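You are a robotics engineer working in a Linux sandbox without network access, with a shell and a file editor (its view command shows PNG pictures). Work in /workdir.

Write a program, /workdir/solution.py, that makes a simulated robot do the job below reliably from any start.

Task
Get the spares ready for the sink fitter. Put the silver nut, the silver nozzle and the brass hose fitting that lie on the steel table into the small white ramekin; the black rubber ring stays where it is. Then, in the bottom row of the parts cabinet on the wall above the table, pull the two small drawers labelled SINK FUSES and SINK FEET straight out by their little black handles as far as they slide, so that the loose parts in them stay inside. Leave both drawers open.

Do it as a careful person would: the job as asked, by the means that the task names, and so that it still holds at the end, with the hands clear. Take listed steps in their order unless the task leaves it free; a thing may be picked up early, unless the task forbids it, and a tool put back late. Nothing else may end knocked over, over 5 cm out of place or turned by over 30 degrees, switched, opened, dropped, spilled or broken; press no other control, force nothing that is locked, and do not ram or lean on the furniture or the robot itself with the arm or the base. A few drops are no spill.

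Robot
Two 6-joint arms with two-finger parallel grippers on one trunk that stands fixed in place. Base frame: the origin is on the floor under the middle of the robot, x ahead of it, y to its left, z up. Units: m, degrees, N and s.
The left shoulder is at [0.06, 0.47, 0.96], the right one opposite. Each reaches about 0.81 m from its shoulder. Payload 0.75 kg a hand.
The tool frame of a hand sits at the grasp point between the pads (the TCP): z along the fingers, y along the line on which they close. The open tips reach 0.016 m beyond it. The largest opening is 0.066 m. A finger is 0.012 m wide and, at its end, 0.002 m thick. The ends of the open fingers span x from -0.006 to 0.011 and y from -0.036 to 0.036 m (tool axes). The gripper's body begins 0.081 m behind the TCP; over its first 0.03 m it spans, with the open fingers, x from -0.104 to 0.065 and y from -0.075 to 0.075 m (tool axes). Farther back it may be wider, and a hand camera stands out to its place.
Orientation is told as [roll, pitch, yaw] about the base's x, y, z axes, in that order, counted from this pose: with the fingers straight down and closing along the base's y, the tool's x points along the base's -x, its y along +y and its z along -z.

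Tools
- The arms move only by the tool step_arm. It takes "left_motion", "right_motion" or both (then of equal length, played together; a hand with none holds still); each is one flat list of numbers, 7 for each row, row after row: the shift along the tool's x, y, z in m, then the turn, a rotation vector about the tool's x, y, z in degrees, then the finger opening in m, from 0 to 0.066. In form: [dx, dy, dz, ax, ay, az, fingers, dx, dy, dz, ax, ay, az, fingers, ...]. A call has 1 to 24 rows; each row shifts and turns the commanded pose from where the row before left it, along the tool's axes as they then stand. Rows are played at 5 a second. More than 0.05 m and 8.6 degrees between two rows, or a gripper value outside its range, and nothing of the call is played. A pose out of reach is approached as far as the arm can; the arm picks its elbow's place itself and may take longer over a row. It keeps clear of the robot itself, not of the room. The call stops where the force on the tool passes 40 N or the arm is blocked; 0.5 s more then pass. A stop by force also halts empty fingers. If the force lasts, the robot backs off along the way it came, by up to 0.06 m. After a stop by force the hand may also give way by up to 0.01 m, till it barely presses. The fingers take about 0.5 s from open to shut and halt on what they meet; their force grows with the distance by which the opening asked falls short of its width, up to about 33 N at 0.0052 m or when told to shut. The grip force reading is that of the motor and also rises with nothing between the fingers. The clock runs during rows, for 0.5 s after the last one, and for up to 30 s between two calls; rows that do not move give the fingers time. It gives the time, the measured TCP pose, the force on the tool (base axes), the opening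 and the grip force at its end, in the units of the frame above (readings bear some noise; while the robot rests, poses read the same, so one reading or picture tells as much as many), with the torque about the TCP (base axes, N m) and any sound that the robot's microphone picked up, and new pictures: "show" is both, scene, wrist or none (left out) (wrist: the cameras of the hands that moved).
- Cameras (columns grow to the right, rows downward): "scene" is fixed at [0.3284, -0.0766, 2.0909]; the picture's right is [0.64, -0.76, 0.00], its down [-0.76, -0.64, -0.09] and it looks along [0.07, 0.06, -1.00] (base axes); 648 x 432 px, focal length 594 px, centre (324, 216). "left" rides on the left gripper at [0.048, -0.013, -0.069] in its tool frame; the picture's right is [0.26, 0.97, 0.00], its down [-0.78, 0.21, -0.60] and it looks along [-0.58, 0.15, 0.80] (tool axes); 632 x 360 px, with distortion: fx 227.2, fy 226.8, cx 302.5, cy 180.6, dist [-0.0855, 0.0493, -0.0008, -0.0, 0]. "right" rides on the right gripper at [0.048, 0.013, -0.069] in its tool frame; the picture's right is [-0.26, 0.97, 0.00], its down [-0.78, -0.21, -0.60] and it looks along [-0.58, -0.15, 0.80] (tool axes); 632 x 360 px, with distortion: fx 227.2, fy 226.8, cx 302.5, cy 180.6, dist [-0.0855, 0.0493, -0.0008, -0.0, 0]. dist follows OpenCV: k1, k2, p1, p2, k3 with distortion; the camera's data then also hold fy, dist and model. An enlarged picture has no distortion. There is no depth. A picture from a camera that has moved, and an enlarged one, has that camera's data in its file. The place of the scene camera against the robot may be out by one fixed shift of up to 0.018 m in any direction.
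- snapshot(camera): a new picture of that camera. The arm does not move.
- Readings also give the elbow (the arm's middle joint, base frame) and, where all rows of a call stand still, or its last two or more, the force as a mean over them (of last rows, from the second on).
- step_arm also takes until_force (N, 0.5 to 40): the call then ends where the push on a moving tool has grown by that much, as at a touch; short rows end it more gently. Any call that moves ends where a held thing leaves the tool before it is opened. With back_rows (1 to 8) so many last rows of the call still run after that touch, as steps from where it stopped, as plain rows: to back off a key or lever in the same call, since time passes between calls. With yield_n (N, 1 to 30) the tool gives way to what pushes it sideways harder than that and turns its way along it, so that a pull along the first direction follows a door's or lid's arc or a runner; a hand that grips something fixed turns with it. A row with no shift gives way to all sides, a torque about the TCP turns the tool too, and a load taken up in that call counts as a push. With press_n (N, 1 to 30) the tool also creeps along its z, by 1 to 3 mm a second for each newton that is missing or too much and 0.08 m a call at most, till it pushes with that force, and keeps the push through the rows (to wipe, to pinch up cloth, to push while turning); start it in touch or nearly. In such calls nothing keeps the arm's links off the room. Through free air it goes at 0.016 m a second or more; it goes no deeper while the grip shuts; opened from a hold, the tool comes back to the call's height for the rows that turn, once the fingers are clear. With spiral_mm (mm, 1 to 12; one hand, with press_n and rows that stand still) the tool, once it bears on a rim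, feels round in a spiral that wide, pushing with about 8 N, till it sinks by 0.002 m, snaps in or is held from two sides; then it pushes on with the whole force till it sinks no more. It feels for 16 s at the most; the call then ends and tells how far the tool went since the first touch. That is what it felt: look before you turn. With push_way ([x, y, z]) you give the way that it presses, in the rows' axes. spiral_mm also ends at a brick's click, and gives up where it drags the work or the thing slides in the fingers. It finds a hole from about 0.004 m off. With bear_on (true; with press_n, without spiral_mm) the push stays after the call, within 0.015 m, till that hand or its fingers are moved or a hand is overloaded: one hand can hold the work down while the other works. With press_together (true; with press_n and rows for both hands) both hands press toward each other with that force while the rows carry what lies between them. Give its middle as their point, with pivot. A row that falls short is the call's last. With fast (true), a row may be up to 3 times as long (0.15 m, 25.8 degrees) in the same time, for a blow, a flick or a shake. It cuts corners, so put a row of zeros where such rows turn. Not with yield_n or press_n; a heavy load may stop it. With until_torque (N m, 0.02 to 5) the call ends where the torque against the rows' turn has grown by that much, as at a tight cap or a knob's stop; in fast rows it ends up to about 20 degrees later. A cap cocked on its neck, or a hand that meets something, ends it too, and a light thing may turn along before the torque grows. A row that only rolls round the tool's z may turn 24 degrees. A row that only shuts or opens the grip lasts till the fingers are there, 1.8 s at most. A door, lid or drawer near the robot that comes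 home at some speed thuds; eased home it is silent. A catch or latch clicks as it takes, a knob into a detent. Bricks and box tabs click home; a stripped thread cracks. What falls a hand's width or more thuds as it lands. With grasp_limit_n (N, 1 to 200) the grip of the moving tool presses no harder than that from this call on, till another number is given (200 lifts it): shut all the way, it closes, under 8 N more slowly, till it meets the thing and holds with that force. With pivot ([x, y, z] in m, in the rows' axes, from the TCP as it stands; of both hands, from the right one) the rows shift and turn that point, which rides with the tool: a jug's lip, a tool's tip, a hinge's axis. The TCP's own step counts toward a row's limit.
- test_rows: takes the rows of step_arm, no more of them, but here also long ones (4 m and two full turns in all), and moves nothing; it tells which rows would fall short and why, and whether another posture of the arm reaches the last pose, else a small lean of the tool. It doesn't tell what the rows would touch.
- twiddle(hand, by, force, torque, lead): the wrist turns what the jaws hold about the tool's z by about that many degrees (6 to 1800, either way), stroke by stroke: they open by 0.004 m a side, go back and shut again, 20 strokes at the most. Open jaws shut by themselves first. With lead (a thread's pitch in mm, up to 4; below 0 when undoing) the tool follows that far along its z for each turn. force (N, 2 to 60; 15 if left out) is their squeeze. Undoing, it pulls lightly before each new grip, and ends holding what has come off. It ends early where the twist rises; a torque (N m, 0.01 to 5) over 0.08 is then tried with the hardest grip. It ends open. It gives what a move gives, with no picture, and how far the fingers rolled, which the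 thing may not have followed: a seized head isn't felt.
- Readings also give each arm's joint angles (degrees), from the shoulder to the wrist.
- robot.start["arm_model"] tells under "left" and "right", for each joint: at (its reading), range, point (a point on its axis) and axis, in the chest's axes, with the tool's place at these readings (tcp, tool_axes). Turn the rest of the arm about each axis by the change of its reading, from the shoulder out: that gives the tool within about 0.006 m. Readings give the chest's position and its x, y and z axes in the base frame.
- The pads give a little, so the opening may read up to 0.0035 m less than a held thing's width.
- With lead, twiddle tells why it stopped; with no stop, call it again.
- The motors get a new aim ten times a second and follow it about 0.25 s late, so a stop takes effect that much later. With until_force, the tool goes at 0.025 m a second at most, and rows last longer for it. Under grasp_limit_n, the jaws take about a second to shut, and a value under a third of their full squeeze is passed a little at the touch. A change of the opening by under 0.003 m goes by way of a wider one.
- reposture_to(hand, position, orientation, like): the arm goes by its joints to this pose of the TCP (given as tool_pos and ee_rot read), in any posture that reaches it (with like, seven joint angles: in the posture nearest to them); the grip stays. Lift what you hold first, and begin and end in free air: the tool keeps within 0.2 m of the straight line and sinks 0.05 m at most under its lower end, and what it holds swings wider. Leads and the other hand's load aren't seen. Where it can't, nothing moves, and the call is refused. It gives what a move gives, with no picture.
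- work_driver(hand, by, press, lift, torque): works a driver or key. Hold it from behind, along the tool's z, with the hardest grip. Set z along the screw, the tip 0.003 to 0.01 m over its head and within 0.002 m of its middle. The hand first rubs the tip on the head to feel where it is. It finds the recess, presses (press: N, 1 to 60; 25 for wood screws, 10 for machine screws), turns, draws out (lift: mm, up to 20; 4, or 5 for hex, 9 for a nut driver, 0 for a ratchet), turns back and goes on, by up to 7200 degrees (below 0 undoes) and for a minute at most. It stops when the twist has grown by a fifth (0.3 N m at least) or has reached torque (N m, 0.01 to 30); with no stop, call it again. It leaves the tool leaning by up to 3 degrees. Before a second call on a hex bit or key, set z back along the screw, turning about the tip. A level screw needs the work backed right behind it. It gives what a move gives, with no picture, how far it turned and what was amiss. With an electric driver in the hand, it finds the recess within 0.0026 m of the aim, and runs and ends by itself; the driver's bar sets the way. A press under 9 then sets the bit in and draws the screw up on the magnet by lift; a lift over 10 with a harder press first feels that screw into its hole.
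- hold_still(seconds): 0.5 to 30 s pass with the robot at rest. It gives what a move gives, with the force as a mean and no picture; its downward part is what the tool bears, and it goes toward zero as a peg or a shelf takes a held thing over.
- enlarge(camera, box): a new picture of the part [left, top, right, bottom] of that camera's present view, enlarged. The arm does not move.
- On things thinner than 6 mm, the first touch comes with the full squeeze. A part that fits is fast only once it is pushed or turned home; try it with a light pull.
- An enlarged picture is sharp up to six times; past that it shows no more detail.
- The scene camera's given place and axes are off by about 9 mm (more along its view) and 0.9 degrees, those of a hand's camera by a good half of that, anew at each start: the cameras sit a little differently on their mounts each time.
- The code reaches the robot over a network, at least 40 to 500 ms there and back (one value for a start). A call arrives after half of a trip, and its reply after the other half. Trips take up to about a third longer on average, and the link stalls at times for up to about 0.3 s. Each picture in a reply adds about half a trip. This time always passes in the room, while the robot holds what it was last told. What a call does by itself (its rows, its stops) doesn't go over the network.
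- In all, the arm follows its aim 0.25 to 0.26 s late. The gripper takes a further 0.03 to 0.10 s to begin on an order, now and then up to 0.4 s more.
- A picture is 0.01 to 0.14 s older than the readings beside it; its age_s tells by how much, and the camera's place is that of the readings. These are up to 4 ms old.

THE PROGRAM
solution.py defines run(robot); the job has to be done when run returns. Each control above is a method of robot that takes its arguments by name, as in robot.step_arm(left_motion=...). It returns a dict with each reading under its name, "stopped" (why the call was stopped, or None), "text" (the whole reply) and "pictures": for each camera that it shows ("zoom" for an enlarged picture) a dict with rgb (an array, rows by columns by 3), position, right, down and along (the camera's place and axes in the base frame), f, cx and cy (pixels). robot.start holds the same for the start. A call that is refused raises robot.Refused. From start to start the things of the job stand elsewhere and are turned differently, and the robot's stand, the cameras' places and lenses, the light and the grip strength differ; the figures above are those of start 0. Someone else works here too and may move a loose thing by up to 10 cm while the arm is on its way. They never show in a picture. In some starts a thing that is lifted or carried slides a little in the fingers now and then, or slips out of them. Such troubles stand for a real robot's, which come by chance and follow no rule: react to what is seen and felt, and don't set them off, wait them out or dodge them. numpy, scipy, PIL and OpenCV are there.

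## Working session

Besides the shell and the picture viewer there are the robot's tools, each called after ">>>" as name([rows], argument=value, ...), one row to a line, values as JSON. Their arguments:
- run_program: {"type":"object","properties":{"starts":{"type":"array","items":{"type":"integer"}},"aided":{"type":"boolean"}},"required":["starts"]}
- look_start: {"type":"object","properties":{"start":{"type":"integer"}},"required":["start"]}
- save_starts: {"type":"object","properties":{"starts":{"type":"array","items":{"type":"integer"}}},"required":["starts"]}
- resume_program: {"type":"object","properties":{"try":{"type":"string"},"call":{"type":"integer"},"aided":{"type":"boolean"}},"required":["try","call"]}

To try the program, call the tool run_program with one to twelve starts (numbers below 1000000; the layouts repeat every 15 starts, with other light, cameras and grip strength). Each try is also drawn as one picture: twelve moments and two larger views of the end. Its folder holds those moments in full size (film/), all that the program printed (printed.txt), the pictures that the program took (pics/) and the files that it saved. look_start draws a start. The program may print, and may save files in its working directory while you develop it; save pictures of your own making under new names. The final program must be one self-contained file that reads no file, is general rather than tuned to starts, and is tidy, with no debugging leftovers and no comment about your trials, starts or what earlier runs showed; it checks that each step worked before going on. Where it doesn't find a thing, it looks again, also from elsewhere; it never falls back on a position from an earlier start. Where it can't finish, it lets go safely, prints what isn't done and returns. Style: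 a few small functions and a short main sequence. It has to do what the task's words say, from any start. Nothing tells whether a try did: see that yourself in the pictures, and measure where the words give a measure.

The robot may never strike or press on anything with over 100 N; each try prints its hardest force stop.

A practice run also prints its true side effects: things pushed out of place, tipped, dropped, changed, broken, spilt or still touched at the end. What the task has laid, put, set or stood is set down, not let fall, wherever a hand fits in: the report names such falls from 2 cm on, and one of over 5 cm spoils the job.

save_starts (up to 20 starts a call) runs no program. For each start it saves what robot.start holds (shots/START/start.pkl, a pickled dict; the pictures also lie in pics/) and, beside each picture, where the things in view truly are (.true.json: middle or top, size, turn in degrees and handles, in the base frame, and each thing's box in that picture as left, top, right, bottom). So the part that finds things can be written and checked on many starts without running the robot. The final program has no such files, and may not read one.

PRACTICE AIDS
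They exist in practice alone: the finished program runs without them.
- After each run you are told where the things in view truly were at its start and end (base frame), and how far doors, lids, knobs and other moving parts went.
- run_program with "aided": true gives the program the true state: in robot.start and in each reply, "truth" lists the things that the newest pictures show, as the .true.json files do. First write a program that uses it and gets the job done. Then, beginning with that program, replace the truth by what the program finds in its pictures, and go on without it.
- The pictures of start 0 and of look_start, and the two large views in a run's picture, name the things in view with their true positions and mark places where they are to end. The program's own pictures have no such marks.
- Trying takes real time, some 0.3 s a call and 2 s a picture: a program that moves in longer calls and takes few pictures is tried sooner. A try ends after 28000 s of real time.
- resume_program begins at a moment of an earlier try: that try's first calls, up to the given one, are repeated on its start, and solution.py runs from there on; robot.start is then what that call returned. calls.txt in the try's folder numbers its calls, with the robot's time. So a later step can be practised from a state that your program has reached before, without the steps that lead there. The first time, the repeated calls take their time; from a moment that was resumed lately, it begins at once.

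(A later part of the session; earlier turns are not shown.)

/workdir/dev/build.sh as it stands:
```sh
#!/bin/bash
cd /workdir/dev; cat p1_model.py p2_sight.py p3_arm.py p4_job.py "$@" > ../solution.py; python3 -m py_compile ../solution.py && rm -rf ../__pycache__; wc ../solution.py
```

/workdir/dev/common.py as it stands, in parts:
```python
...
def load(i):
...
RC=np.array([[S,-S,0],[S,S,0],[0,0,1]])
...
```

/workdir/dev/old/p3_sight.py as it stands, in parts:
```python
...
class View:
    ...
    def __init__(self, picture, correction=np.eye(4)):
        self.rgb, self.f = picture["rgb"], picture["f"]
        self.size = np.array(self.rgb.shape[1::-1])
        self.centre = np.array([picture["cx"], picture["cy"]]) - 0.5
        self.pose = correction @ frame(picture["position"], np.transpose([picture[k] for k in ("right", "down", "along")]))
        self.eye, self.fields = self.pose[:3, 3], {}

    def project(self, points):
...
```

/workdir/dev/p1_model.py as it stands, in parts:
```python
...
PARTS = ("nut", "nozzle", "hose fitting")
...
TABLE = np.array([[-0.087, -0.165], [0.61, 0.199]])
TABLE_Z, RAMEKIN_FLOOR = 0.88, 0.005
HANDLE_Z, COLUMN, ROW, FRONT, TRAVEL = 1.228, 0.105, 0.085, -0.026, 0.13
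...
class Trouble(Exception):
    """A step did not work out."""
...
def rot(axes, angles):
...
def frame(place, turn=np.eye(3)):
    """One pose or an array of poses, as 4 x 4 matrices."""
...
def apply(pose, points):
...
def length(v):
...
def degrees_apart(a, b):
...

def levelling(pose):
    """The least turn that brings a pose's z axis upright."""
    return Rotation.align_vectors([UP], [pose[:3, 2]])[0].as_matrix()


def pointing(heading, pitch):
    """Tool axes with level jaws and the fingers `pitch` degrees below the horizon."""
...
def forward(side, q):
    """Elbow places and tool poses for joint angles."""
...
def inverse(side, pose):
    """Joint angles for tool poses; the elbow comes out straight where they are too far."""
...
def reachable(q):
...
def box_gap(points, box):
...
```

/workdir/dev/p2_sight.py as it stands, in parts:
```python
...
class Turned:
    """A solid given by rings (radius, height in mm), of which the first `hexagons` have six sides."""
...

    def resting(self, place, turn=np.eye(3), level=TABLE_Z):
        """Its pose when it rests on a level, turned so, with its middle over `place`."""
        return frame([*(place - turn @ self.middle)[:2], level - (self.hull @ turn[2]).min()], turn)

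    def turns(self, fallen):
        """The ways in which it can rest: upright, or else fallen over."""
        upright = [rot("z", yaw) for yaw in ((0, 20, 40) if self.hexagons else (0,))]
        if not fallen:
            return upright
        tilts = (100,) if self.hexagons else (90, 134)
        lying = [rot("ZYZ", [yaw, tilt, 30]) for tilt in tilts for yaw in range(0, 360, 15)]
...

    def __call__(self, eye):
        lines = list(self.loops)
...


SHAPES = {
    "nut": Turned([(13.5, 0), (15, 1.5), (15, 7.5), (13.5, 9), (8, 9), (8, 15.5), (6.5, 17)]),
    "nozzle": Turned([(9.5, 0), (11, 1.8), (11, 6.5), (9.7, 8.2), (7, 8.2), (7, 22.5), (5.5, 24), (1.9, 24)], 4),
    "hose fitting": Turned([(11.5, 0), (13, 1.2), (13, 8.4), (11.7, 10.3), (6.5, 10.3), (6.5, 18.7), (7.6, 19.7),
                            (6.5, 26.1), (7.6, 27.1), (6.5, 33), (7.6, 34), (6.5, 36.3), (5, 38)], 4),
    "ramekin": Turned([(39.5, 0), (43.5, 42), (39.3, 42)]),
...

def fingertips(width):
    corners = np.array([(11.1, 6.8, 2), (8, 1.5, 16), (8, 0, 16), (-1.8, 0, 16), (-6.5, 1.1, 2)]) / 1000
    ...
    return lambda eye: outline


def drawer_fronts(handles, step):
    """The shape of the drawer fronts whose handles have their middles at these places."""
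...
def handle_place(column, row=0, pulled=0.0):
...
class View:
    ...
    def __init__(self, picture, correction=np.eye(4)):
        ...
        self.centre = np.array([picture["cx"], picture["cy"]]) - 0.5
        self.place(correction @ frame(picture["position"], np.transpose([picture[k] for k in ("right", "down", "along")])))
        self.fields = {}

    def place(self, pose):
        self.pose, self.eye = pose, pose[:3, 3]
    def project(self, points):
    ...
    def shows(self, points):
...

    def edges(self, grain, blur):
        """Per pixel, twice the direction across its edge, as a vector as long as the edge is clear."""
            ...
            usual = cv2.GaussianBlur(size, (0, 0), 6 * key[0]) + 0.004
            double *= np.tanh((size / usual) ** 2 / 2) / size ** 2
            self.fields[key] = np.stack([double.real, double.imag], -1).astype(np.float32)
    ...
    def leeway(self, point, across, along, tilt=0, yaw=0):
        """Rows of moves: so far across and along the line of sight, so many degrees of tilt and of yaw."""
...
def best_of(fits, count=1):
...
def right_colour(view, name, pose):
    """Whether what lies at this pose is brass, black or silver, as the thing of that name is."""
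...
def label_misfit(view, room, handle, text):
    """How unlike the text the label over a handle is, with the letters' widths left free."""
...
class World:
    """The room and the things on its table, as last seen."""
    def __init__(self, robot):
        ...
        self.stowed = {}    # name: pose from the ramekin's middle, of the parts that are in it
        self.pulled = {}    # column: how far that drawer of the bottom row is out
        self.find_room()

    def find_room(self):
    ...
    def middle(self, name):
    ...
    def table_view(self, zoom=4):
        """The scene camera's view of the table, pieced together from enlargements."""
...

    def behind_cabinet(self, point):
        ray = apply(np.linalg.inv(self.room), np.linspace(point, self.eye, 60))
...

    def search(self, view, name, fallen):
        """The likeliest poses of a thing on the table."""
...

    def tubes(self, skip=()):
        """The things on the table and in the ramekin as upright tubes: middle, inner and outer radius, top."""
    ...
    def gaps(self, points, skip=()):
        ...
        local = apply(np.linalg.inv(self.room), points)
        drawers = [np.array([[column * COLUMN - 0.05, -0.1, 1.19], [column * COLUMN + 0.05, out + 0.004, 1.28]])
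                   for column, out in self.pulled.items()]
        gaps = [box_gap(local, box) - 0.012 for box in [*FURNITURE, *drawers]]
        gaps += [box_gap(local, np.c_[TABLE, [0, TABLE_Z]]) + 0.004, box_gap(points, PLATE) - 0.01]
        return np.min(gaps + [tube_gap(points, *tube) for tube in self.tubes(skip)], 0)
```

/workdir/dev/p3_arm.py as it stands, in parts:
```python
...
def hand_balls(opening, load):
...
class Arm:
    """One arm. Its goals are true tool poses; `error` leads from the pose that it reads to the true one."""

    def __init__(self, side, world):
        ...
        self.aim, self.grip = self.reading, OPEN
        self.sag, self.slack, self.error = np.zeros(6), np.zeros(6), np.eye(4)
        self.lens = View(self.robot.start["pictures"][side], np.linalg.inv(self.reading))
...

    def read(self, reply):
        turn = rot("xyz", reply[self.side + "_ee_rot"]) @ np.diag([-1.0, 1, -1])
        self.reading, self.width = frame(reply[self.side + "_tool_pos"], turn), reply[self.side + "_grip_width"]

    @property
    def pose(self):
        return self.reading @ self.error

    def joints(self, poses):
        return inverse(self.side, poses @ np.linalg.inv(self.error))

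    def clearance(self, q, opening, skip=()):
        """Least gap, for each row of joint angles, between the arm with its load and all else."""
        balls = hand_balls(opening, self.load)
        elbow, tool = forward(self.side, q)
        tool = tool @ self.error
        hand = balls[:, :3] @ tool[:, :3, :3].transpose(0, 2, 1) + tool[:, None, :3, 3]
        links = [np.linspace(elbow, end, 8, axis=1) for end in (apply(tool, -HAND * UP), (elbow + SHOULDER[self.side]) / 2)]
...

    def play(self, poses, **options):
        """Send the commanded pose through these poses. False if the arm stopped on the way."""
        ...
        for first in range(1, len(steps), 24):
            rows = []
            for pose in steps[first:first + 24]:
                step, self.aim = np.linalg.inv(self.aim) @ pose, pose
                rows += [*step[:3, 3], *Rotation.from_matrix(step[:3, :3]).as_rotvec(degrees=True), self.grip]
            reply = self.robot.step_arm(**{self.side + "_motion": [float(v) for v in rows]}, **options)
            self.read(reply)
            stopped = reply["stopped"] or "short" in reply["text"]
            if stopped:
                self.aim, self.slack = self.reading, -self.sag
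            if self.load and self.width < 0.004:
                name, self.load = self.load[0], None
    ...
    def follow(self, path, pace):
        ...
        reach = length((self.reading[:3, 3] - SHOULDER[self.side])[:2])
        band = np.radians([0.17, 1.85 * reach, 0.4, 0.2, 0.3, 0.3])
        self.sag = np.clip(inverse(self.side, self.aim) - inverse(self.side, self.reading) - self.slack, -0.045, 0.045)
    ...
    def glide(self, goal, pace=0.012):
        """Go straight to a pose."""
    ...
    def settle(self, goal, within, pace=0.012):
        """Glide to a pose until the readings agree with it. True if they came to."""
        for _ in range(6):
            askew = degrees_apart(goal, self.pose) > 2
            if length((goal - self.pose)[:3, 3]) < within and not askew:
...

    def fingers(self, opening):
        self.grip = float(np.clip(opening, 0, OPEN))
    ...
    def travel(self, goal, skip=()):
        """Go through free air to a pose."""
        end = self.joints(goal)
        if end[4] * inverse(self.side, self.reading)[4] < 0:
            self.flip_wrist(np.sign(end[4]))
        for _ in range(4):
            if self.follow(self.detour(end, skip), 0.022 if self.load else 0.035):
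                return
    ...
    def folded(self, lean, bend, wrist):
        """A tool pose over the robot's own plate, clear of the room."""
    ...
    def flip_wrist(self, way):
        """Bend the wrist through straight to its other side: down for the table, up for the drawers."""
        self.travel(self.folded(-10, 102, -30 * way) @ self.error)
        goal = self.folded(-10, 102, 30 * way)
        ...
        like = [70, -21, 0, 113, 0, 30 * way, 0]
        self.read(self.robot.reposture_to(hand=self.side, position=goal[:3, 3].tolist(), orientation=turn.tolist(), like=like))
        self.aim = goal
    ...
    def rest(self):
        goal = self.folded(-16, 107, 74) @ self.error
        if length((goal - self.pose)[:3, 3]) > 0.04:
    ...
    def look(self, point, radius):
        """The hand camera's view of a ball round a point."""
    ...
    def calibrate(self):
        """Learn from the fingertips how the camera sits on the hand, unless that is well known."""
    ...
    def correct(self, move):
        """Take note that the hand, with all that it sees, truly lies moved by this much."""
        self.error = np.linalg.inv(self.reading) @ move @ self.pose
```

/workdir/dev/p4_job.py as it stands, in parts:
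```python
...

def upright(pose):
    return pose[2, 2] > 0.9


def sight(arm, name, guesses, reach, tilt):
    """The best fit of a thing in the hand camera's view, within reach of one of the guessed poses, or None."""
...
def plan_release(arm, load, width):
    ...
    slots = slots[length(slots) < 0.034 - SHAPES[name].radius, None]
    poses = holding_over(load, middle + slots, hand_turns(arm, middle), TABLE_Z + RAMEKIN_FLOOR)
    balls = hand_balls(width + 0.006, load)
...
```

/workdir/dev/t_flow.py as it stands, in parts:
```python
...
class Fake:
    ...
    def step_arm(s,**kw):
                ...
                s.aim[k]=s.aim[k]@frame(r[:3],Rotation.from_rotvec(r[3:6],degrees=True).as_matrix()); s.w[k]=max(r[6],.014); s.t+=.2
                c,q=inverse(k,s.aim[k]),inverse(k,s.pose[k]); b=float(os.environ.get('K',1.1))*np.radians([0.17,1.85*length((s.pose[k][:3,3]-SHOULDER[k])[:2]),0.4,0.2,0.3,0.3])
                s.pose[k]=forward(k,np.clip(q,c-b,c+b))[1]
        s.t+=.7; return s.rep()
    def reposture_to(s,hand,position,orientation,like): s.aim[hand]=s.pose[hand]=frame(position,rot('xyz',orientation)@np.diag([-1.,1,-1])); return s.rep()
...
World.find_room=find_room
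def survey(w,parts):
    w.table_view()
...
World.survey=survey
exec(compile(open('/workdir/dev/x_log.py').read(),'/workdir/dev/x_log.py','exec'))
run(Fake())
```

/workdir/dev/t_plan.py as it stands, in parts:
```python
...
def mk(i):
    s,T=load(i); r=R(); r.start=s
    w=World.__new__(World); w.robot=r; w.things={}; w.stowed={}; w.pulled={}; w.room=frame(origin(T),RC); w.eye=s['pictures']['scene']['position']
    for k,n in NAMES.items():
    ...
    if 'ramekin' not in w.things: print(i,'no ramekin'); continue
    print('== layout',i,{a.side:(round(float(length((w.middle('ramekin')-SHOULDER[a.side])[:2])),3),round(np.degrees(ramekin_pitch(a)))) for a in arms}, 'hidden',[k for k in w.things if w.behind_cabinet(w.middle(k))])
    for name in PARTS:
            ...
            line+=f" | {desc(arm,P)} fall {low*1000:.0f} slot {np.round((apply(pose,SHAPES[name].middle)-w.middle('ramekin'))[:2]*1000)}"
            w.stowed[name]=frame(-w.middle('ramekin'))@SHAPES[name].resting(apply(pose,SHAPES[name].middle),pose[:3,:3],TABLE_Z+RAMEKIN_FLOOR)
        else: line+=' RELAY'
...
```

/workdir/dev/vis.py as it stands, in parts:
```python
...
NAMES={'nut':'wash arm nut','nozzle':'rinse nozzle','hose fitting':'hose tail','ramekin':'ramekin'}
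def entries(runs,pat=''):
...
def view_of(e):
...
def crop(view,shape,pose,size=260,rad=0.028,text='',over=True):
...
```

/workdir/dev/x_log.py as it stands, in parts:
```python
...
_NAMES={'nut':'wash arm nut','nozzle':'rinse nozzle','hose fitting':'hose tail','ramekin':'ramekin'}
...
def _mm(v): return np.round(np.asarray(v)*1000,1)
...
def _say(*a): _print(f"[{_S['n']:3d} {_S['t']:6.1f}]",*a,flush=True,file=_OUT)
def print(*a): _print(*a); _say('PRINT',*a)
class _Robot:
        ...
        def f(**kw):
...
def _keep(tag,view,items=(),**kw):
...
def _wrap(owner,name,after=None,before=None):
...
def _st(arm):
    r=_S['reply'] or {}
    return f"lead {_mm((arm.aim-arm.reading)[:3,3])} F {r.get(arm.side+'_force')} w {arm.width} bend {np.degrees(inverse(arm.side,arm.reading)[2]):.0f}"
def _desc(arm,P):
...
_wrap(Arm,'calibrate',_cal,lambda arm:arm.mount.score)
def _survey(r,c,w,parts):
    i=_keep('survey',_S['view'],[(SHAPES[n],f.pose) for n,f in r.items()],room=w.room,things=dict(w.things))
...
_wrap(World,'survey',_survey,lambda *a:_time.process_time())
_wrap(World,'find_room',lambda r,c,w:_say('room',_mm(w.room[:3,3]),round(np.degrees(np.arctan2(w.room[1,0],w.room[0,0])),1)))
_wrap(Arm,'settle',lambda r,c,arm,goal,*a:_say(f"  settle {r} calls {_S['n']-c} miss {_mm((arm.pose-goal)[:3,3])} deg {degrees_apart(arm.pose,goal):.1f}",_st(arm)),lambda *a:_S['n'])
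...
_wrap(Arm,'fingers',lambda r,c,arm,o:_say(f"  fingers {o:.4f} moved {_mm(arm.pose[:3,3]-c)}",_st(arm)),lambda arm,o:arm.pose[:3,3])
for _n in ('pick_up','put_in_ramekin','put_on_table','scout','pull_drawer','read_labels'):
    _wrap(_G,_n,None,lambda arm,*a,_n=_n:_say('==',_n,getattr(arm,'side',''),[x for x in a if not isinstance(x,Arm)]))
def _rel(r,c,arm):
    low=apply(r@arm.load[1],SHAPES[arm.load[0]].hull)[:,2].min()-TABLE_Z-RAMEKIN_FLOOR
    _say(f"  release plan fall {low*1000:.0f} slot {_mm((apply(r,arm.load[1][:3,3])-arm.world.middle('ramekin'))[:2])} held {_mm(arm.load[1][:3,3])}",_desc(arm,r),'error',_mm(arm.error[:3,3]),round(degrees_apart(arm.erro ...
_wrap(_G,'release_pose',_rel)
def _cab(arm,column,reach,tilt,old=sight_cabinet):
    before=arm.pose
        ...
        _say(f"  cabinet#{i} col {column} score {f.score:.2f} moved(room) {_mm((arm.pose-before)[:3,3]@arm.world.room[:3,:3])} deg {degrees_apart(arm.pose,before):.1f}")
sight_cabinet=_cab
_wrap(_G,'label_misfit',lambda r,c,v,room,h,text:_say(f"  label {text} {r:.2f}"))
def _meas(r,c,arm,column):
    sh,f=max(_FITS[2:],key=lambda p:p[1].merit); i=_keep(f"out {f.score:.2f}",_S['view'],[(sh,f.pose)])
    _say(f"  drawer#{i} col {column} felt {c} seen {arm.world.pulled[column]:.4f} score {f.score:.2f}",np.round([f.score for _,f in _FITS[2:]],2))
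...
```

View /tmp/m.png

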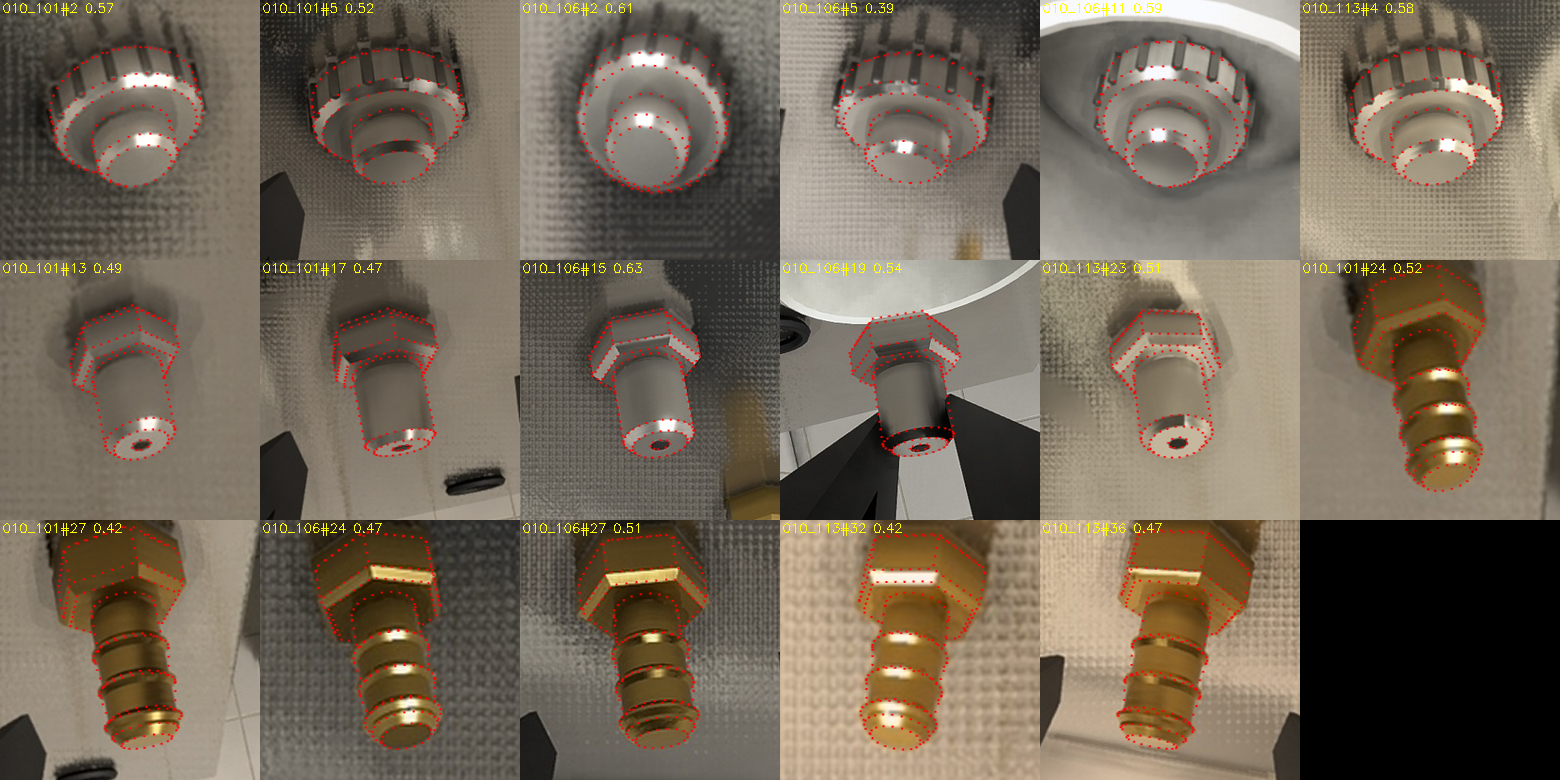

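```bash
cd /workdir/dev; python3 - <<'EOF'
s=open('p2_sight.py').read()
a=s.index('    def turns(self, fallen):'); b=s.index('    def __call__(self, eye):')
s=s[:a]+'''    def turns(self, way):
        """The turns at which it can rest "upright", "fallen" over or "leaning" on something."""
        fallen = (99, 180) if self.hexagons else (90, 131, 180)
        turns = []
        for tilt in {"upright": (0,), "fallen": fallen, "leaning": (0, 25, 50, 75, *fallen)}[way]:
            yaws = range(0, 360, 15) if tilt % 180 else (0, 20, 40) if self.hexagons else (0,)
            turns += [rot("ZYZ", [yaw, tilt, 30]) for yaw in yaws]
        return turns

'''+s[b:]
s=s.replace('''    def resting(self, place, turn=np.eye(3), level=TABLE_Z):''','''    def resting(self, place, turn=np.eye(3), level=TABLE_Z):''')
a=s.index('    def search(self, view, name, fallen):'); b=s.index('    def tubes(self')
s=s[:a]+'''    def search(self, view, name, way):
        """The likeliest poses of a thing that rests in this way: leaning in the ramekin, else on the table."""
        shape, fits = SHAPES[name], []
        places, level, reach, tilt = self.places(0.125, 0.06), TABLE_Z, 0.06, 3
        if way == "leaning":
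            places, level, reach, tilt = [self.middle("ramekin")], FLOOR_Z, 0.027, 12
        slide = np.c_[reach * self.room[:3, :2].T, np.zeros((2, 3))]
        for place in places:
            fits += best_of((view.fit(shape, shape.resting(place, turn, level), slide, 0.0005, 0.001, int(2.2e6 * reach ** 2), 4)
                             for turn in shape.turns(way)), 24 // len(places))
        fits = [view.fit(shape, fit.pose, view.leeway(fit.pose[:3, 3], 0.002, 0.01, tilt, 10), 0.0005, 0.0005, 500, 8)
                for fit in best_of(fits, 12)]
        return [fit for fit in fits if fit.score > 0.33 and right_colour(view, name, fit.pose)]

    def survey(self):
        """Look for all things with the scene camera. Gives the middles of those that it sees."""
        view, seen = self.table_view(), {}
        likely = [(name, "upright") for name in PARTS] + [(name, "leaning") for name in self.stowed]
        for wanted in (itertools.product(("ramekin", "ring"), ["upright"]), likely, itertools.product(PARTS, ("fallen", "leaning"))):
            fits = [(name, fit) for name, way in wanted if name not in seen and (way != "leaning" or "ramekin" in self.things)
                    for fit in self.search(view, name, way)]
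            for name, fit in sorted(fits, key=lambda pair: -pair[1].merit):
                place = apply(fit.pose, SHAPES[name].middle)
                gaps = {other: length((place - seen[other])[:2]) - SHAPES[other].radius for other in seen}
                inside = name in PARTS and gaps.get("ramekin", 0) < -0.012
                if inside:
                    del gaps["ramekin"]
                if name in seen or self.behind_cabinet(place) or min(gaps.values(), default=1) < 0.003:
                    continue
                seen[name] = place
                if inside:
                    self.things.pop(name, None)
                    self.stowed[name] = frame(-self.middle("ramekin")) @ fit.pose
                else:
                    self.things[name] = SHAPES[name].resting(place, np.eye(3) if upright(fit.pose) else fit.pose[:3, :3])
        return seen

'''+s[b:]
open('p2_sight.py','w').write(s)
s=open('p1_model.py').read()
s=s.replace("TABLE_Z, RAMEKIN_FLOOR = 0.88, 0.005","TABLE_Z, FLOOR_Z = 0.88, 0.885    # its top, and the ramekin's floor")
s=s.replace('''def levelling(pose):''','''def upright(pose):
    return pose[2, 2] > 0.9


def levelling(pose):''')
open('p1_model.py','w').write(s)
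s=open('p4_job.py').read()
s=s.replace('''def upright(pose):
    return pose[2, 2] > 0.9


''','').replace('TABLE_Z + RAMEKIN_FLOOR','FLOOR_Z')
open('p4_job.py','w').write(s)
EOF
cat > t_ram.py <<'EOF'
import sys; sys.path.insert(0,'/workdir/dev')
from vis import *
ims=[]
for e in entries(sys.argv[1],'survey'):
    v=view_of(e); w=World.__new__(World); w.room=e['room']; w.eye=v.eye; w.things={'ramekin':e['things']['ramekin']}; w.stowed={}
    line=e['id']; t=time.time(); im=crop(v,SHAPES['ramekin'],e['things']['ramekin'],260,0.055,e['id'],False)
    for n in PARTS:
        T=e['truth']; inside=length(np.array(T[NAMES[n]]['centre'][:2])-T['ramekin']['centre'][:2])<0.035
        F=best_of(w.search(v,n,'leaning'),30); want=np.array(T[NAMES[n]]['centre'][:2])-T['ramekin']['centre'][:2]
        d=[length((apply(f.pose,SHAPES[n].middle)-w.middle('ramekin'))[:2]-want) for f in F]
        good=[f for f,x in zip(F,d) if x<0.008]; bad=[f for f,x in zip(F,d) if x>=0.008]
        line+=f" | {n[:4]} {'IN ' if inside else 'out'} true "+(f"{good[0].score:.2f}/{good[0].merit:.1f} t{np.degrees(np.arccos(good[0].pose[2,2])):3.0f}" if good else '------------')+" false "+(f"{bad[0].score:.2f}/{bad[0].merit:.1f} r{1000*length((apply(bad[0].pose,SHAPES[n].middle)-w.middle('ramekin'))[:2]):2.0f}" if bad else '------------')
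    print(line,f"{time.time()-t:.0f}s",flush=True)
EOF
export OMP_NUM_THREADS=1 OPENBLAS_NUM_THREADS=1; python3 t_ram.py '010_*'
```

```text
010_101#0 | nut out true ------------ false ------------ | nozz out true ------------ false ------------ | hose out true ------------ false ------------ 3s
010_101#12 | nut IN  true 0.74/8.0 t  1 false ------------ | nozz out true ------------ false 0.41/3.9 r 5 | hose out true ------------ false ------------ 3s
010_101#23 | nut IN  true 0.75/8.2 t  1 false ------------ | nozz IN  true 0.36/2.9 t 76 false 0.38/3.4 r 8 | hose out true ------------ false ------------ 3s
010_101#33 | nut IN  true 0.70/7.5 t  1 false ------------ | nozz IN  true 0.36/2.9 t 70 false 0.34/2.8 r12 | hose IN  true 0.54/5.8 t 21 false ------------ 3s
010_106#0 | nut out true ------------ false ------------ | nozz out true ------------ false ------------ | hose out true ------------ false ------------ 3s
010_106#12 | nut IN  true 0.62/6.5 t  8 false ------------ | nozz out true ------------ false 0.37/3.3 r13 | hose out true ------------ false ------------ 3s
010_106#23 | nut IN  true 0.55/5.4 t 10 false ------------ | nozz IN  true ------------ false 0.37/3.2 r12 | hose out true ------------ false ------------ 2s
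010_106#34 | nut IN  true 0.53/5.3 t 15 false ------------ | nozz IN  true 0.48/4.6 t 53 false 0.41/3.8 r15 | hose IN  true 0.55/6.1 t 29 false ------------ 2s
010_113#0 | nut out true ------------ false ------------ | nozz out true ------------ false ------------ | hose out true ------------ false ------------ 2s
010_113#8 | nut out true ------------ false ------------ | nozz out true ------------ false 0.39/3.3 r28 | hose out true ------------ false ------------ 2s
010_113#19 | nut IN  true 0.65/6.8 t  9 false ------------ | nozz out true ------------ false 0.46/4.7 r18 | hose out true ------------ false ------------ 2s
010_113#30 | nut IN  true 0.59/6.0 t 11 false ------------ | nozz IN  true ------------ false 0.44/4.3 r21 | hose out true ------------ false ------------ 2s
010_113#40 | nut IN  true 0.58/6.0 t 17 false ------------ | nozz IN  true ------------ false 0.43/4.3 r22 | hose out true ------------ false ------------ 2s
010_113#43 | nut IN  true 0.59/6.0 t 10 false ------------ | nozz IN  true ------------ false 0.43/4.2 r22 | hose out true ------------ false ------------ 3s
010_113#56 | nut IN  true 0.59/5.9 t 10 false ------------ | nozz IN  true ------------ false 0.43/4.3 r22 | hose out true ------------ false ------------ 3s
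010_113#69 | nut IN  true 0.60/6.1 t 11 false ------------ | nozz IN  true ------------ false 0.43/4.2 r22 | hose out true ------------ false ------------ 3s
010_113#82 | nut IN  true 0.60/6.1 t 11 false ------------ | nozz IN  true ------------ false 0.44/4.5 r22 | hose out true ------------ false ------------ 2s
```

```bash
cd /workdir/dev; python3 - <<'EOF'
s=open('p2_sight.py').read()
s=s.replace('''        self.fields = {}

    def place(self, pose):''','''        self.fields, self.unexplained = {}, np.ones(self.rgb.shape[:2], np.uint8)

    def place(self, pose):''')
s=s.replace('''    def edges(self, grain, blur):''','''    def explain(self, points):
        """Leave the edges of the thing with these corners out of all further fits."""
        cv2.fillConvexPoly(self.unexplained, cv2.convexHull(self.project(points).astype(np.int32)), 0)
        self.fields = {}

    def edges(self, grain, blur):''')
s=s.replace("double *= np.tanh((size / usual) ** 2 / 2) / size ** 2","double *= self.unexplained * np.tanh((size / usual) ** 2 / 2) / size ** 2")
open('p2_sight.py','w').write(s)
s=open('t_ram.py').read()
s=s.replace("for n in PARTS:","for n in ('nut','hose fitting','nozzle'):").replace("        line+=f\" | {n[:4]}","        if F: S=SHAPES[n]; v.explain(apply(F[0].pose,S.middle+1.1*(S.hull-S.middle)))\n        line+=f\" | {n[:4]}")
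open('t_ram.py','w').write(s)
EOF
export OMP_NUM_THREADS=1 OPENBLAS_NUM_THREADS=1; python3 t_ram.py '010_*'
```

```text
010_101#0 | nut out true ------------ false ------------ | hose out true ------------ false ------------ | nozz out true ------------ false ------------ 2s
010_101#12 | nut IN  true 0.74/8.0 t  1 false ------------ | hose out true ------------ false ------------ | nozz out true ------------ false ------------ 3s
010_101#23 | nut IN  true 0.75/8.2 t  1 false ------------ | hose out true ------------ false ------------ | nozz IN  true ------------ false ------------ 3s
010_101#33 | nut IN  true 0.70/7.5 t  1 false ------------ | hose IN  true 0.53/5.8 t 21 false ------------ | nozz IN  true ------------ false ------------ 3s
010_106#0 | nut out true ------------ false ------------ | hose out true ------------ false ------------ | nozz out true ------------ false ------------ 2s
010_106#12 | nut IN  true 0.62/6.5 t  8 false ------------ | hose out true ------------ false ------------ | nozz out true ------------ false ------------ 3s
010_106#23 | nut IN  true 0.55/5.4 t 10 false ------------ | hose out true ------------ false ------------ | nozz IN  true 0.40/3.5 t 35 false ------------ 3s
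010_106#34 | nut IN  true 0.53/5.3 t 15 false ------------ | hose IN  true 0.52/5.6 t 28 false ------------ | nozz IN  true 0.41/3.6 t 52 false ------------ 3s
010_113#0 | nut out true ------------ false ------------ | hose out true ------------ false ------------ | nozz out true ------------ false ------------ 2s
010_113#8 | nut out true ------------ false ------------ | hose out true ------------ false ------------ | nozz out true ------------ false 0.39/3.3 r28 2s
010_113#19 | nut IN  true 0.65/6.8 t  9 false ------------ | hose out true ------------ false ------------ | nozz out true ------------ false ------------ 3s
010_113#30 | nut IN  true 0.59/6.0 t 11 false ------------ | hose out true ------------ false ------------ | nozz IN  true 0.52/5.5 t 25 false 0.37/3.0 r27 2s
010_113#40 | nut IN  true 0.58/6.0 t 17 false ------------ | hose out true ------------ false ------------ | nozz IN  true 0.53/5.5 t 25 false 0.37/3.0 r26 3s
010_113#43 | nut IN  true 0.59/6.0 t 10 false ------------ | hose out true ------------ false ------------ | nozz IN  true 0.51/5.2 t 26 false 0.35/2.7 r26 3s
010_113#56 | nut IN  true 0.59/5.9 t 10 false ------------ | hose out true ------------ false ------------ | nozz IN  true 0.52/5.3 t 25 false 0.37/3.1 r26 2s
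010_113#69 | nut IN  true 0.60/6.1 t 11 false ------------ | hose out true ------------ false ------------ | nozz IN  true 0.52/5.4 t 25 false 0.35/2.8 r26 3s
010_113#82 | nut IN  true 0.60/6.1 t 11 false ------------ | hose out true ------------ false ------------ | nozz IN  true 0.52/5.4 t 25 false 0.35/2.8 r26 3s
```

```bash
cd /workdir/dev; python3 - <<'EOF'
s=open('p2_sight.py').read()
a=s.index('    def turns(self, way):'); b=s.index('    def __call__(self, eye):')
s=s[:a]+'''    def turns(self, way):
        """The turns at which it can rest "upright", "fallen" over or "leaning" on something."""
        fallen = (99, 180) if self.hexagons else (90, 131, 180)
        tilts = {"upright": (0,), "fallen": fallen, "leaning": (0, 20, 40, 60, 80, *fallen)}[way]
        return [rot("ZYZ", [yaw, tilt, roll]) for tilt in tilts for yaw in range(0, 360 if tilt % 180 else 1, 15)
                for roll in ((10, 30, 50) if self.hexagons and tilt != 99 else (30,))]

'''+s[b:]
open('p2_sight.py','w').write(s)
EOF
export OMP_NUM_THREADS=1 OPENBLAS_NUM_THREADS=1; python3 t_ram.py '010_*' | head -12
```

```text
010_101#0 | nut out true ------------ false ------------ | hose out true ------------ false ------------ | nozz out true ------------ false ------------ 6s
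010_101#12 | nut IN  true 0.74/8.0 t  1 false ------------ | hose out true ------------ false ------------ | nozz out true ------------ false ------------ 6s
010_101#23 | nut IN  true 0.75/8.2 t  1 false ------------ | hose out true ------------ false ------------ | nozz IN  true 0.38/3.3 t 69 false ------------ 6s
010_101#33 | nut IN  true 0.70/7.5 t  1 false ------------ | hose IN  true 0.54/6.0 t 21 false ------------ | nozz IN  true 0.43/4.0 t 70 false ------------ 6s
010_106#0 | nut out true ------------ false ------------ | hose out true ------------ false ------------ | nozz out true ------------ false 0.34/2.6 r29 6s
010_106#12 | nut IN  true 0.64/6.6 t  6 false ------------ | hose out true ------------ false ------------ | nozz out true ------------ false 0.34/2.5 r31 6s
010_106#23 | nut IN  true 0.52/5.4 t 11 false ------------ | hose out true ------------ false ------------ | nozz IN  true 0.41/3.6 t 35 false ------------ 6s
010_106#34 | nut IN  true 0.53/5.3 t 14 false ------------ | hose IN  true 0.52/5.6 t 28 false ------------ | nozz IN  true 0.42/3.8 t 52 false ------------ 7s
010_113#0 | nut out true ------------ false ------------ | hose out true ------------ false ------------ | nozz out true ------------ false ------------ 6s
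010_113#8 | nut out true ------------ false ------------ | hose out true ------------ false ------------ | nozz out true ------------ false 0.33/2.4 r29 7s
010_113#19 | nut IN  true 0.65/6.8 t  9 false ------------ | hose out true ------------ false ------------ | nozz out true ------------ false ------------ 6s
010_113#30 | nut IN  true 0.59/6.0 t 11 false ------------ | hose out true ------------ false ------------ | nozz IN  true 0.52/5.4 t 25 false ------------ 7sTraceback (most recent call last):
  File "/workdir/dev/t_ram.py", line 14, in <module>
    print(line,f"{time.time()-t:.0f}s",flush=True)
    ~~~~~^^^^^^^^^^^^^^^^^^^^^^^^^^^^^^^^^^^^^^^^^
BrokenPipeError: [Errno 32] Broken pipe
Exception ignored on flushing sys.stdout:
BrokenPipeError: [Errno 32] Broken pipe
```

```bash
cd /workdir/dev; python3 - <<'EOF'
s=open('p2_sight.py').read()
a=s.index('SHAPES = {'); b=s.index('def fingertips')
s=s[:a]+'''SHAPES = {    # the most distinct first, which is the order in which they are looked for
    "ramekin": Turned([(39.5, 0), (43.5, 42), (39.3, 42)]),
    "ring": Turned([(23, 0), (23, 5), (15.5, 5)]),
    "nut": Turned([(13.5, 0), (15, 1.5), (15, 7.5), (13.5, 9), (8, 9), (8, 15.5), (6.5, 17)]),
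    "hose fitting": Turned([(11.5, 0), (13, 1.2), (13, 8.4), (11.7, 10.3), (6.5, 10.3), (6.5, 18.7), (7.6, 19.7),
                            (6.5, 26.1), (7.6, 27.1), (6.5, 33), (7.6, 34), (6.5, 36.3), (5, 38)], 4),
    "nozzle": Turned([(9.5, 0), (11, 1.8), (11, 6.5), (9.7, 8.2), (7, 8.2), (7, 22.5), (5.5, 24), (1.9, 24)], 4),
}


'''+s[b:]
s=s.replace('''        self.place(correction @ frame(picture["position"], np.transpose([picture[k] for k in ("right", "down", "along")])))
''','''        self.pose = correction @ frame(picture["position"], np.transpose([picture[k] for k in ("right", "down", "along")]))
        self.eye = self.pose[:3, 3]
''').replace('''    def place(self, pose):
        self.pose, self.eye = pose, pose[:3, 3]

''','')
s=s.replace('''        self.pulled = {}    # column: how far that drawer of the bottom row is out
''','''        self.pulled = {}    # column: how far that drawer of the bottom row is out
        self.shift = np.eye(4)    # leads from places as the arms read them to places as the scene camera sees them
''')
a=s.index('    def behind_cabinet(self, point):'); b=s.index('    def tubes(self')
s=s[:a]+'''    def drawers(self):
        """The boxes that the pulled drawers fill."""
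        return [np.array([[column * COLUMN - 0.05, FRONT, 1.2], [column * COLUMN + 0.05, FRONT + out, 1.28]])
                for column, out in self.pulled.items()]

    def hidden(self, point, eye):
        """Whether the cabinet or one of its drawers stands between a point and an eye."""
        ray = apply(np.linalg.inv(self.room), np.linspace(point, eye, 60))
        return any(box_gap(ray, box).min() < 0.004 for box in [CABINET, *self.drawers()])

    def on_table(self, point):
        return box_gap(apply(np.linalg.inv(self.room), point)[:2], TABLE) < 0.01

    def off_centre(self, point):
        """How far a point is from the ramekin's axis."""
        return length((point - self.middle("ramekin"))[:2]) if "ramekin" in self.things else np.inf

    def search(self, view, name, way):
        """The good fits of a thing that rests in this way: leaning in the ramekin, else on the table."""
        shape, rough, good = SHAPES[name], [], []
        places, level, reach, tilt = self.places(0.125, 0.06), TABLE_Z, 0.06, 3
        if way == "leaning":
            places, level, reach, tilt = [self.middle("ramekin")], FLOOR_Z, 0.027, 12
        slide, tries = np.c_[reach * self.room[:3, :2].T, np.zeros((2, 3))], int(2.2e6 * reach ** 2)
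        for place in places:
            rough += best_of((view.fit(shape, shape.resting(place, turn, level), slide, 0.0005, 0.001, tries, 4)
                              for turn in shape.turns(way)), 24 // len(places))
        for fit in best_of(rough, 16):
            fit = view.fit(shape, fit.pose, view.leeway(fit.pose[:3, 3], 0.002, 0.01, tilt, 10), 0.0005, 0.0005, 500, 8)
            place = apply(fit.pose, shape.middle)
            possible = name == "ramekin" or not 0.027 < self.off_centre(place) < 0.048
            if fit.score > 0.33 and possible and not self.hidden(place, self.eye) and right_colour(view, name, fit.pose):
                good.append(fit)
        return good

    def survey(self, names=SHAPES):
        """Look for things with the scene camera. Gives the fits of those that it sees."""
        view, seen = self.table_view(), {}
        for name in names:
            ways = ["upright", "fallen"] + ["leaning"] * ("ramekin" in self.things)
            fits = self.search(view, name, ways.pop(-1 if name in self.stowed else 0))
            if name in PARTS and not any(fit.score > 0.4 for fit in fits):
                fits += [fit for way in ways for fit in self.search(view, name, way)]
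            if fits:
                shape, pose, seen[name] = SHAPES[name], best_of(fits)[0].pose, best_of(fits)[0]
                place = apply(pose, shape.middle)
                if name in PARTS and self.off_centre(place) < 0.04:
                    self.things.pop(name, None)
                    self.stowed[name] = frame(-self.middle("ramekin")) @ pose
                else:
                    self.things[name] = shape.resting(place, np.eye(3) if upright(pose) else pose[:3, :3])
                if name != "ramekin":
                    view.explain(place + 1.1 * (apply(pose, shape.hull) - place))
        return seen

'''+s[b:]
s=s.replace('''        drawers = [np.array([[column * COLUMN - 0.05, -0.1, 1.19], [column * COLUMN + 0.05, out + 0.004, 1.28]])
                   for column, out in self.pulled.items()]
        gaps = [box_gap(local, box) - 0.012 for box in [*FURNITURE, *drawers]]
''','''        with_handles = [box + [[0, 0, -0.01], [0, 0.03, 0]] for box in self.drawers()]
        gaps = [box_gap(local, box) - 0.012 for box in [*FURNITURE, *with_handles]]
''')
open('p2_sight.py','w').write(s)

s=open('p3_arm.py').read()
s=s.replace('''    """One arm. Its goals are true tool poses; `error` leads from the pose that it reads to the true one."""''','''    """One arm. Its goals are true tool poses, which lie shifted and twisted from those that it reads."""''')
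s=s.replace("self.sag, self.slack, self.error = np.zeros(6), np.zeros(6), np.eye(4)","self.sag, self.slack, self.twist = np.zeros(6), np.zeros(6), np.eye(4)")
s=s.replace('''    @property
    def pose(self):
        return self.reading @ self.error

    def joints(self, poses):
        return inverse(self.side, poses @ np.linalg.inv(self.error))
''','''    def true(self, reading):
        return self.world.shift @ reading @ self.twist

    @property
    def pose(self):
        return self.true(self.reading)

    def joints(self, poses):
        return inverse(self.side, np.linalg.inv(self.world.shift) @ poses @ self.twist.T)
''')
s=s.replace('''        elbow, tool = forward(self.side, q)
        tool = tool @ self.error
''','''        elbow, tool = forward(self.side, q)
        elbow, tool = apply(self.world.shift, elbow), self.true(tool)
''')
s=s.replace("band = np.radians([0.17, 1.85 * reach, 0.4, 0.2, 0.3, 0.3])","band = np.radians([0.13, 0.45 + 1.05 * reach, 0.3, 0.1, 0.17, 0.05])")
s=s.replace('''        for _ in range(6):
            askew''','''        for _ in range(4):
            askew''')
s=s.replace('''    def fingers(self, opening):''','''    def lower(self, goal):
        """Sink to a pose, or onto what is in the way, and stop pressing."""
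        for gap in (0.008, 0):
            self.glide(frame(gap * UP) @ goal, 0.008)
            if (self.pose - goal)[2, 3] > gap + 0.006:
                break
        self.slack = np.zeros(6)
        self.play([forward(self.side, inverse(self.side, self.reading) + self.sag)[1]])

    def fingers(self, opening):''')
s=s.replace('''        end = self.joints(goal)
        if end[4]''','''        end = self.joints(goal)
        if not reachable(end):
            raise Trouble(f"out of the {self.side} arm's reach")
        if end[4]''')
s=s.replace("self.travel(self.folded(-10, 102, -30 * way) @ self.error)","self.travel(self.true(self.folded(-10, 102, -30 * way)))")
s=s.replace("goal = self.folded(-16, 107, 74) @ self.error","goal = self.true(self.folded(-16, 107, 74))")
s=s.replace('''        self.error = np.linalg.inv(self.reading) @ move @ self.pose''','''        pose = move @ self.pose
        self.world.shift = frame((pose - self.reading)[:3, 3])
        self.twist = frame([0, 0, 0], self.reading[:3, :3].T @ pose[:3, :3])''')
open('p3_arm.py','w').write(s)
EOF
cat > p4_job.py <<'EOF'


# ---------------------------------------------------------------- the parts

GRIP_HEIGHT = {"nut": 0.0105, "nozzle": 0.014, "hose fitting": 0.027}
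JAWS = 0.046
FIRST_LOOK = frame([0.02, 0, -0.13])
RIM = TABLE_Z + SHAPES["ramekin"].height


def sight(arm, name, guesses, reach, tilt):
    """The best fit of a thing in the hand camera's view, within reach of one of the guessed poses, or None."""
    shape, grain = SHAPES[name], 0.0006 if name == "ramekin" else 0.0003
    view = arm.look(apply(guesses[0], shape.middle), shape.height + reach)
    leeway = np.diag([reach, reach, min(reach, 0.025), *np.radians([tilt, tilt, 10])])
    fits = [view.fit(shape, pose, leeway, grain, 4 * grain, int(1.5e6 * reach / len(guesses) ** 0.5)) for pose in guesses]
    fits = [view.fit(shape, fit.pose, view.leeway(fit.pose[:3, 3], 0.003, 0.008, 5, 10), grain, grain) for fit in best_of(fits, 6)]
    score, shown = (0.36, 0.75) if reach > 0.02 else (0.3, 0.25)    # a wide search needs more proof
    fits = [fit for fit in fits if fit.score > score and view.shows(apply(fit.pose, shape.hull)).mean() > shown
            and right_colour(view, name, fit.pose)]
    return best_of(fits)[0] if fits else None


def take_bearing(arm, name, fit):
    """Put what a fit shows down to the hand's error; only a thing far from its place has itself been moved."""
    shape = SHAPES[name]
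    seen, known = apply(fit.pose, shape.middle), arm.world.middle(name)
    level = levelling(fit.pose) if upright(fit.pose) else np.eye(3)
    moved = length((arm.world.shift[:3, 3] + known - seen)[:2]) > 0.05
    pose = shape.resting(seen if moved else known, level @ fit.pose[:3, :3])
    arm.correct(frame(apply(pose, shape.middle), level) @ frame(-seen))
    arm.world.things[name] = pose


def find_again(arm, name, reach=0.05):
    """Look for a thing about its last known place, however it may lie now. True if it's there."""
    world, shape, place = arm.world, SHAPES[name], arm.world.middle(name)
    fits = [sight(arm, name, [shape.resting(place, turn) for turn in shape.turns("upright")], reach, 10)]
    if name in PARTS and (not fits[0] or fits[0].score < 0.45 or not upright(world.things[name])):
        fits.append(sight(arm, name, [shape.resting(place, turn) for turn in shape.turns("fallen")], reach, 10))
    fits = [fit for fit in fits if fit and world.on_table(fit.pose[:3, 3])]
    if fits:
        take_bearing(arm, name, best_of(fits)[0])
    else:
        del world.things[name]
    return bool(fits)


def check_bearing(arm, name):
    """See from a thing close by how far off the hand truly is."""
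    fit = sight(arm, name, [arm.world.things[name]], 0.012, 4)
    if not fit:
        raise Trouble(f"lost sight of the {name}")
    take_bearing(arm, name, fit)


def close_in(arm, name, goal, within):
    """Go to a pose beside a thing. True if the picture agrees that the hand is there."""
    arm.settle(goal, within)
    check_bearing(arm, name)
    return length((goal - arm.pose)[:3, 3]) < within + 0.0005


def hand_turns(arm, place):
    """The ways in which a hand might point at a place."""
    x, y, _ = place - SHOULDER[arm.side]
    headings, pitches = np.meshgrid(np.degrees(np.arctan2(y, x)) + np.arange(-60, 61, 10), np.arange(25, 90, 5))
    return pointing(headings.ravel(), pitches.ravel())


def ease(arm, poses, opening, skip=()):
    """How well an arm can take each pose: with room about it, a bent elbow and an untwisted wrist."""
    q = arm.joints(poses)
    value, able = np.full(len(q), -np.inf), reachable(q) & (q[:, 4] > 0.2)
    if able.any():
        q, gap = q[able], arm.clearance(q[able], opening, skip)
        comfort = 3 * np.minimum(q[:, 2], 0.6) - 0.2 * abs(q[:, 3]) - 0.15 * abs(q[:, 5])
        value[able] = np.where(gap > 0.001, 150 * np.minimum(gap, 0.005) + comfort, -np.inf)
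    return value


def ramekin_pitch(arm):
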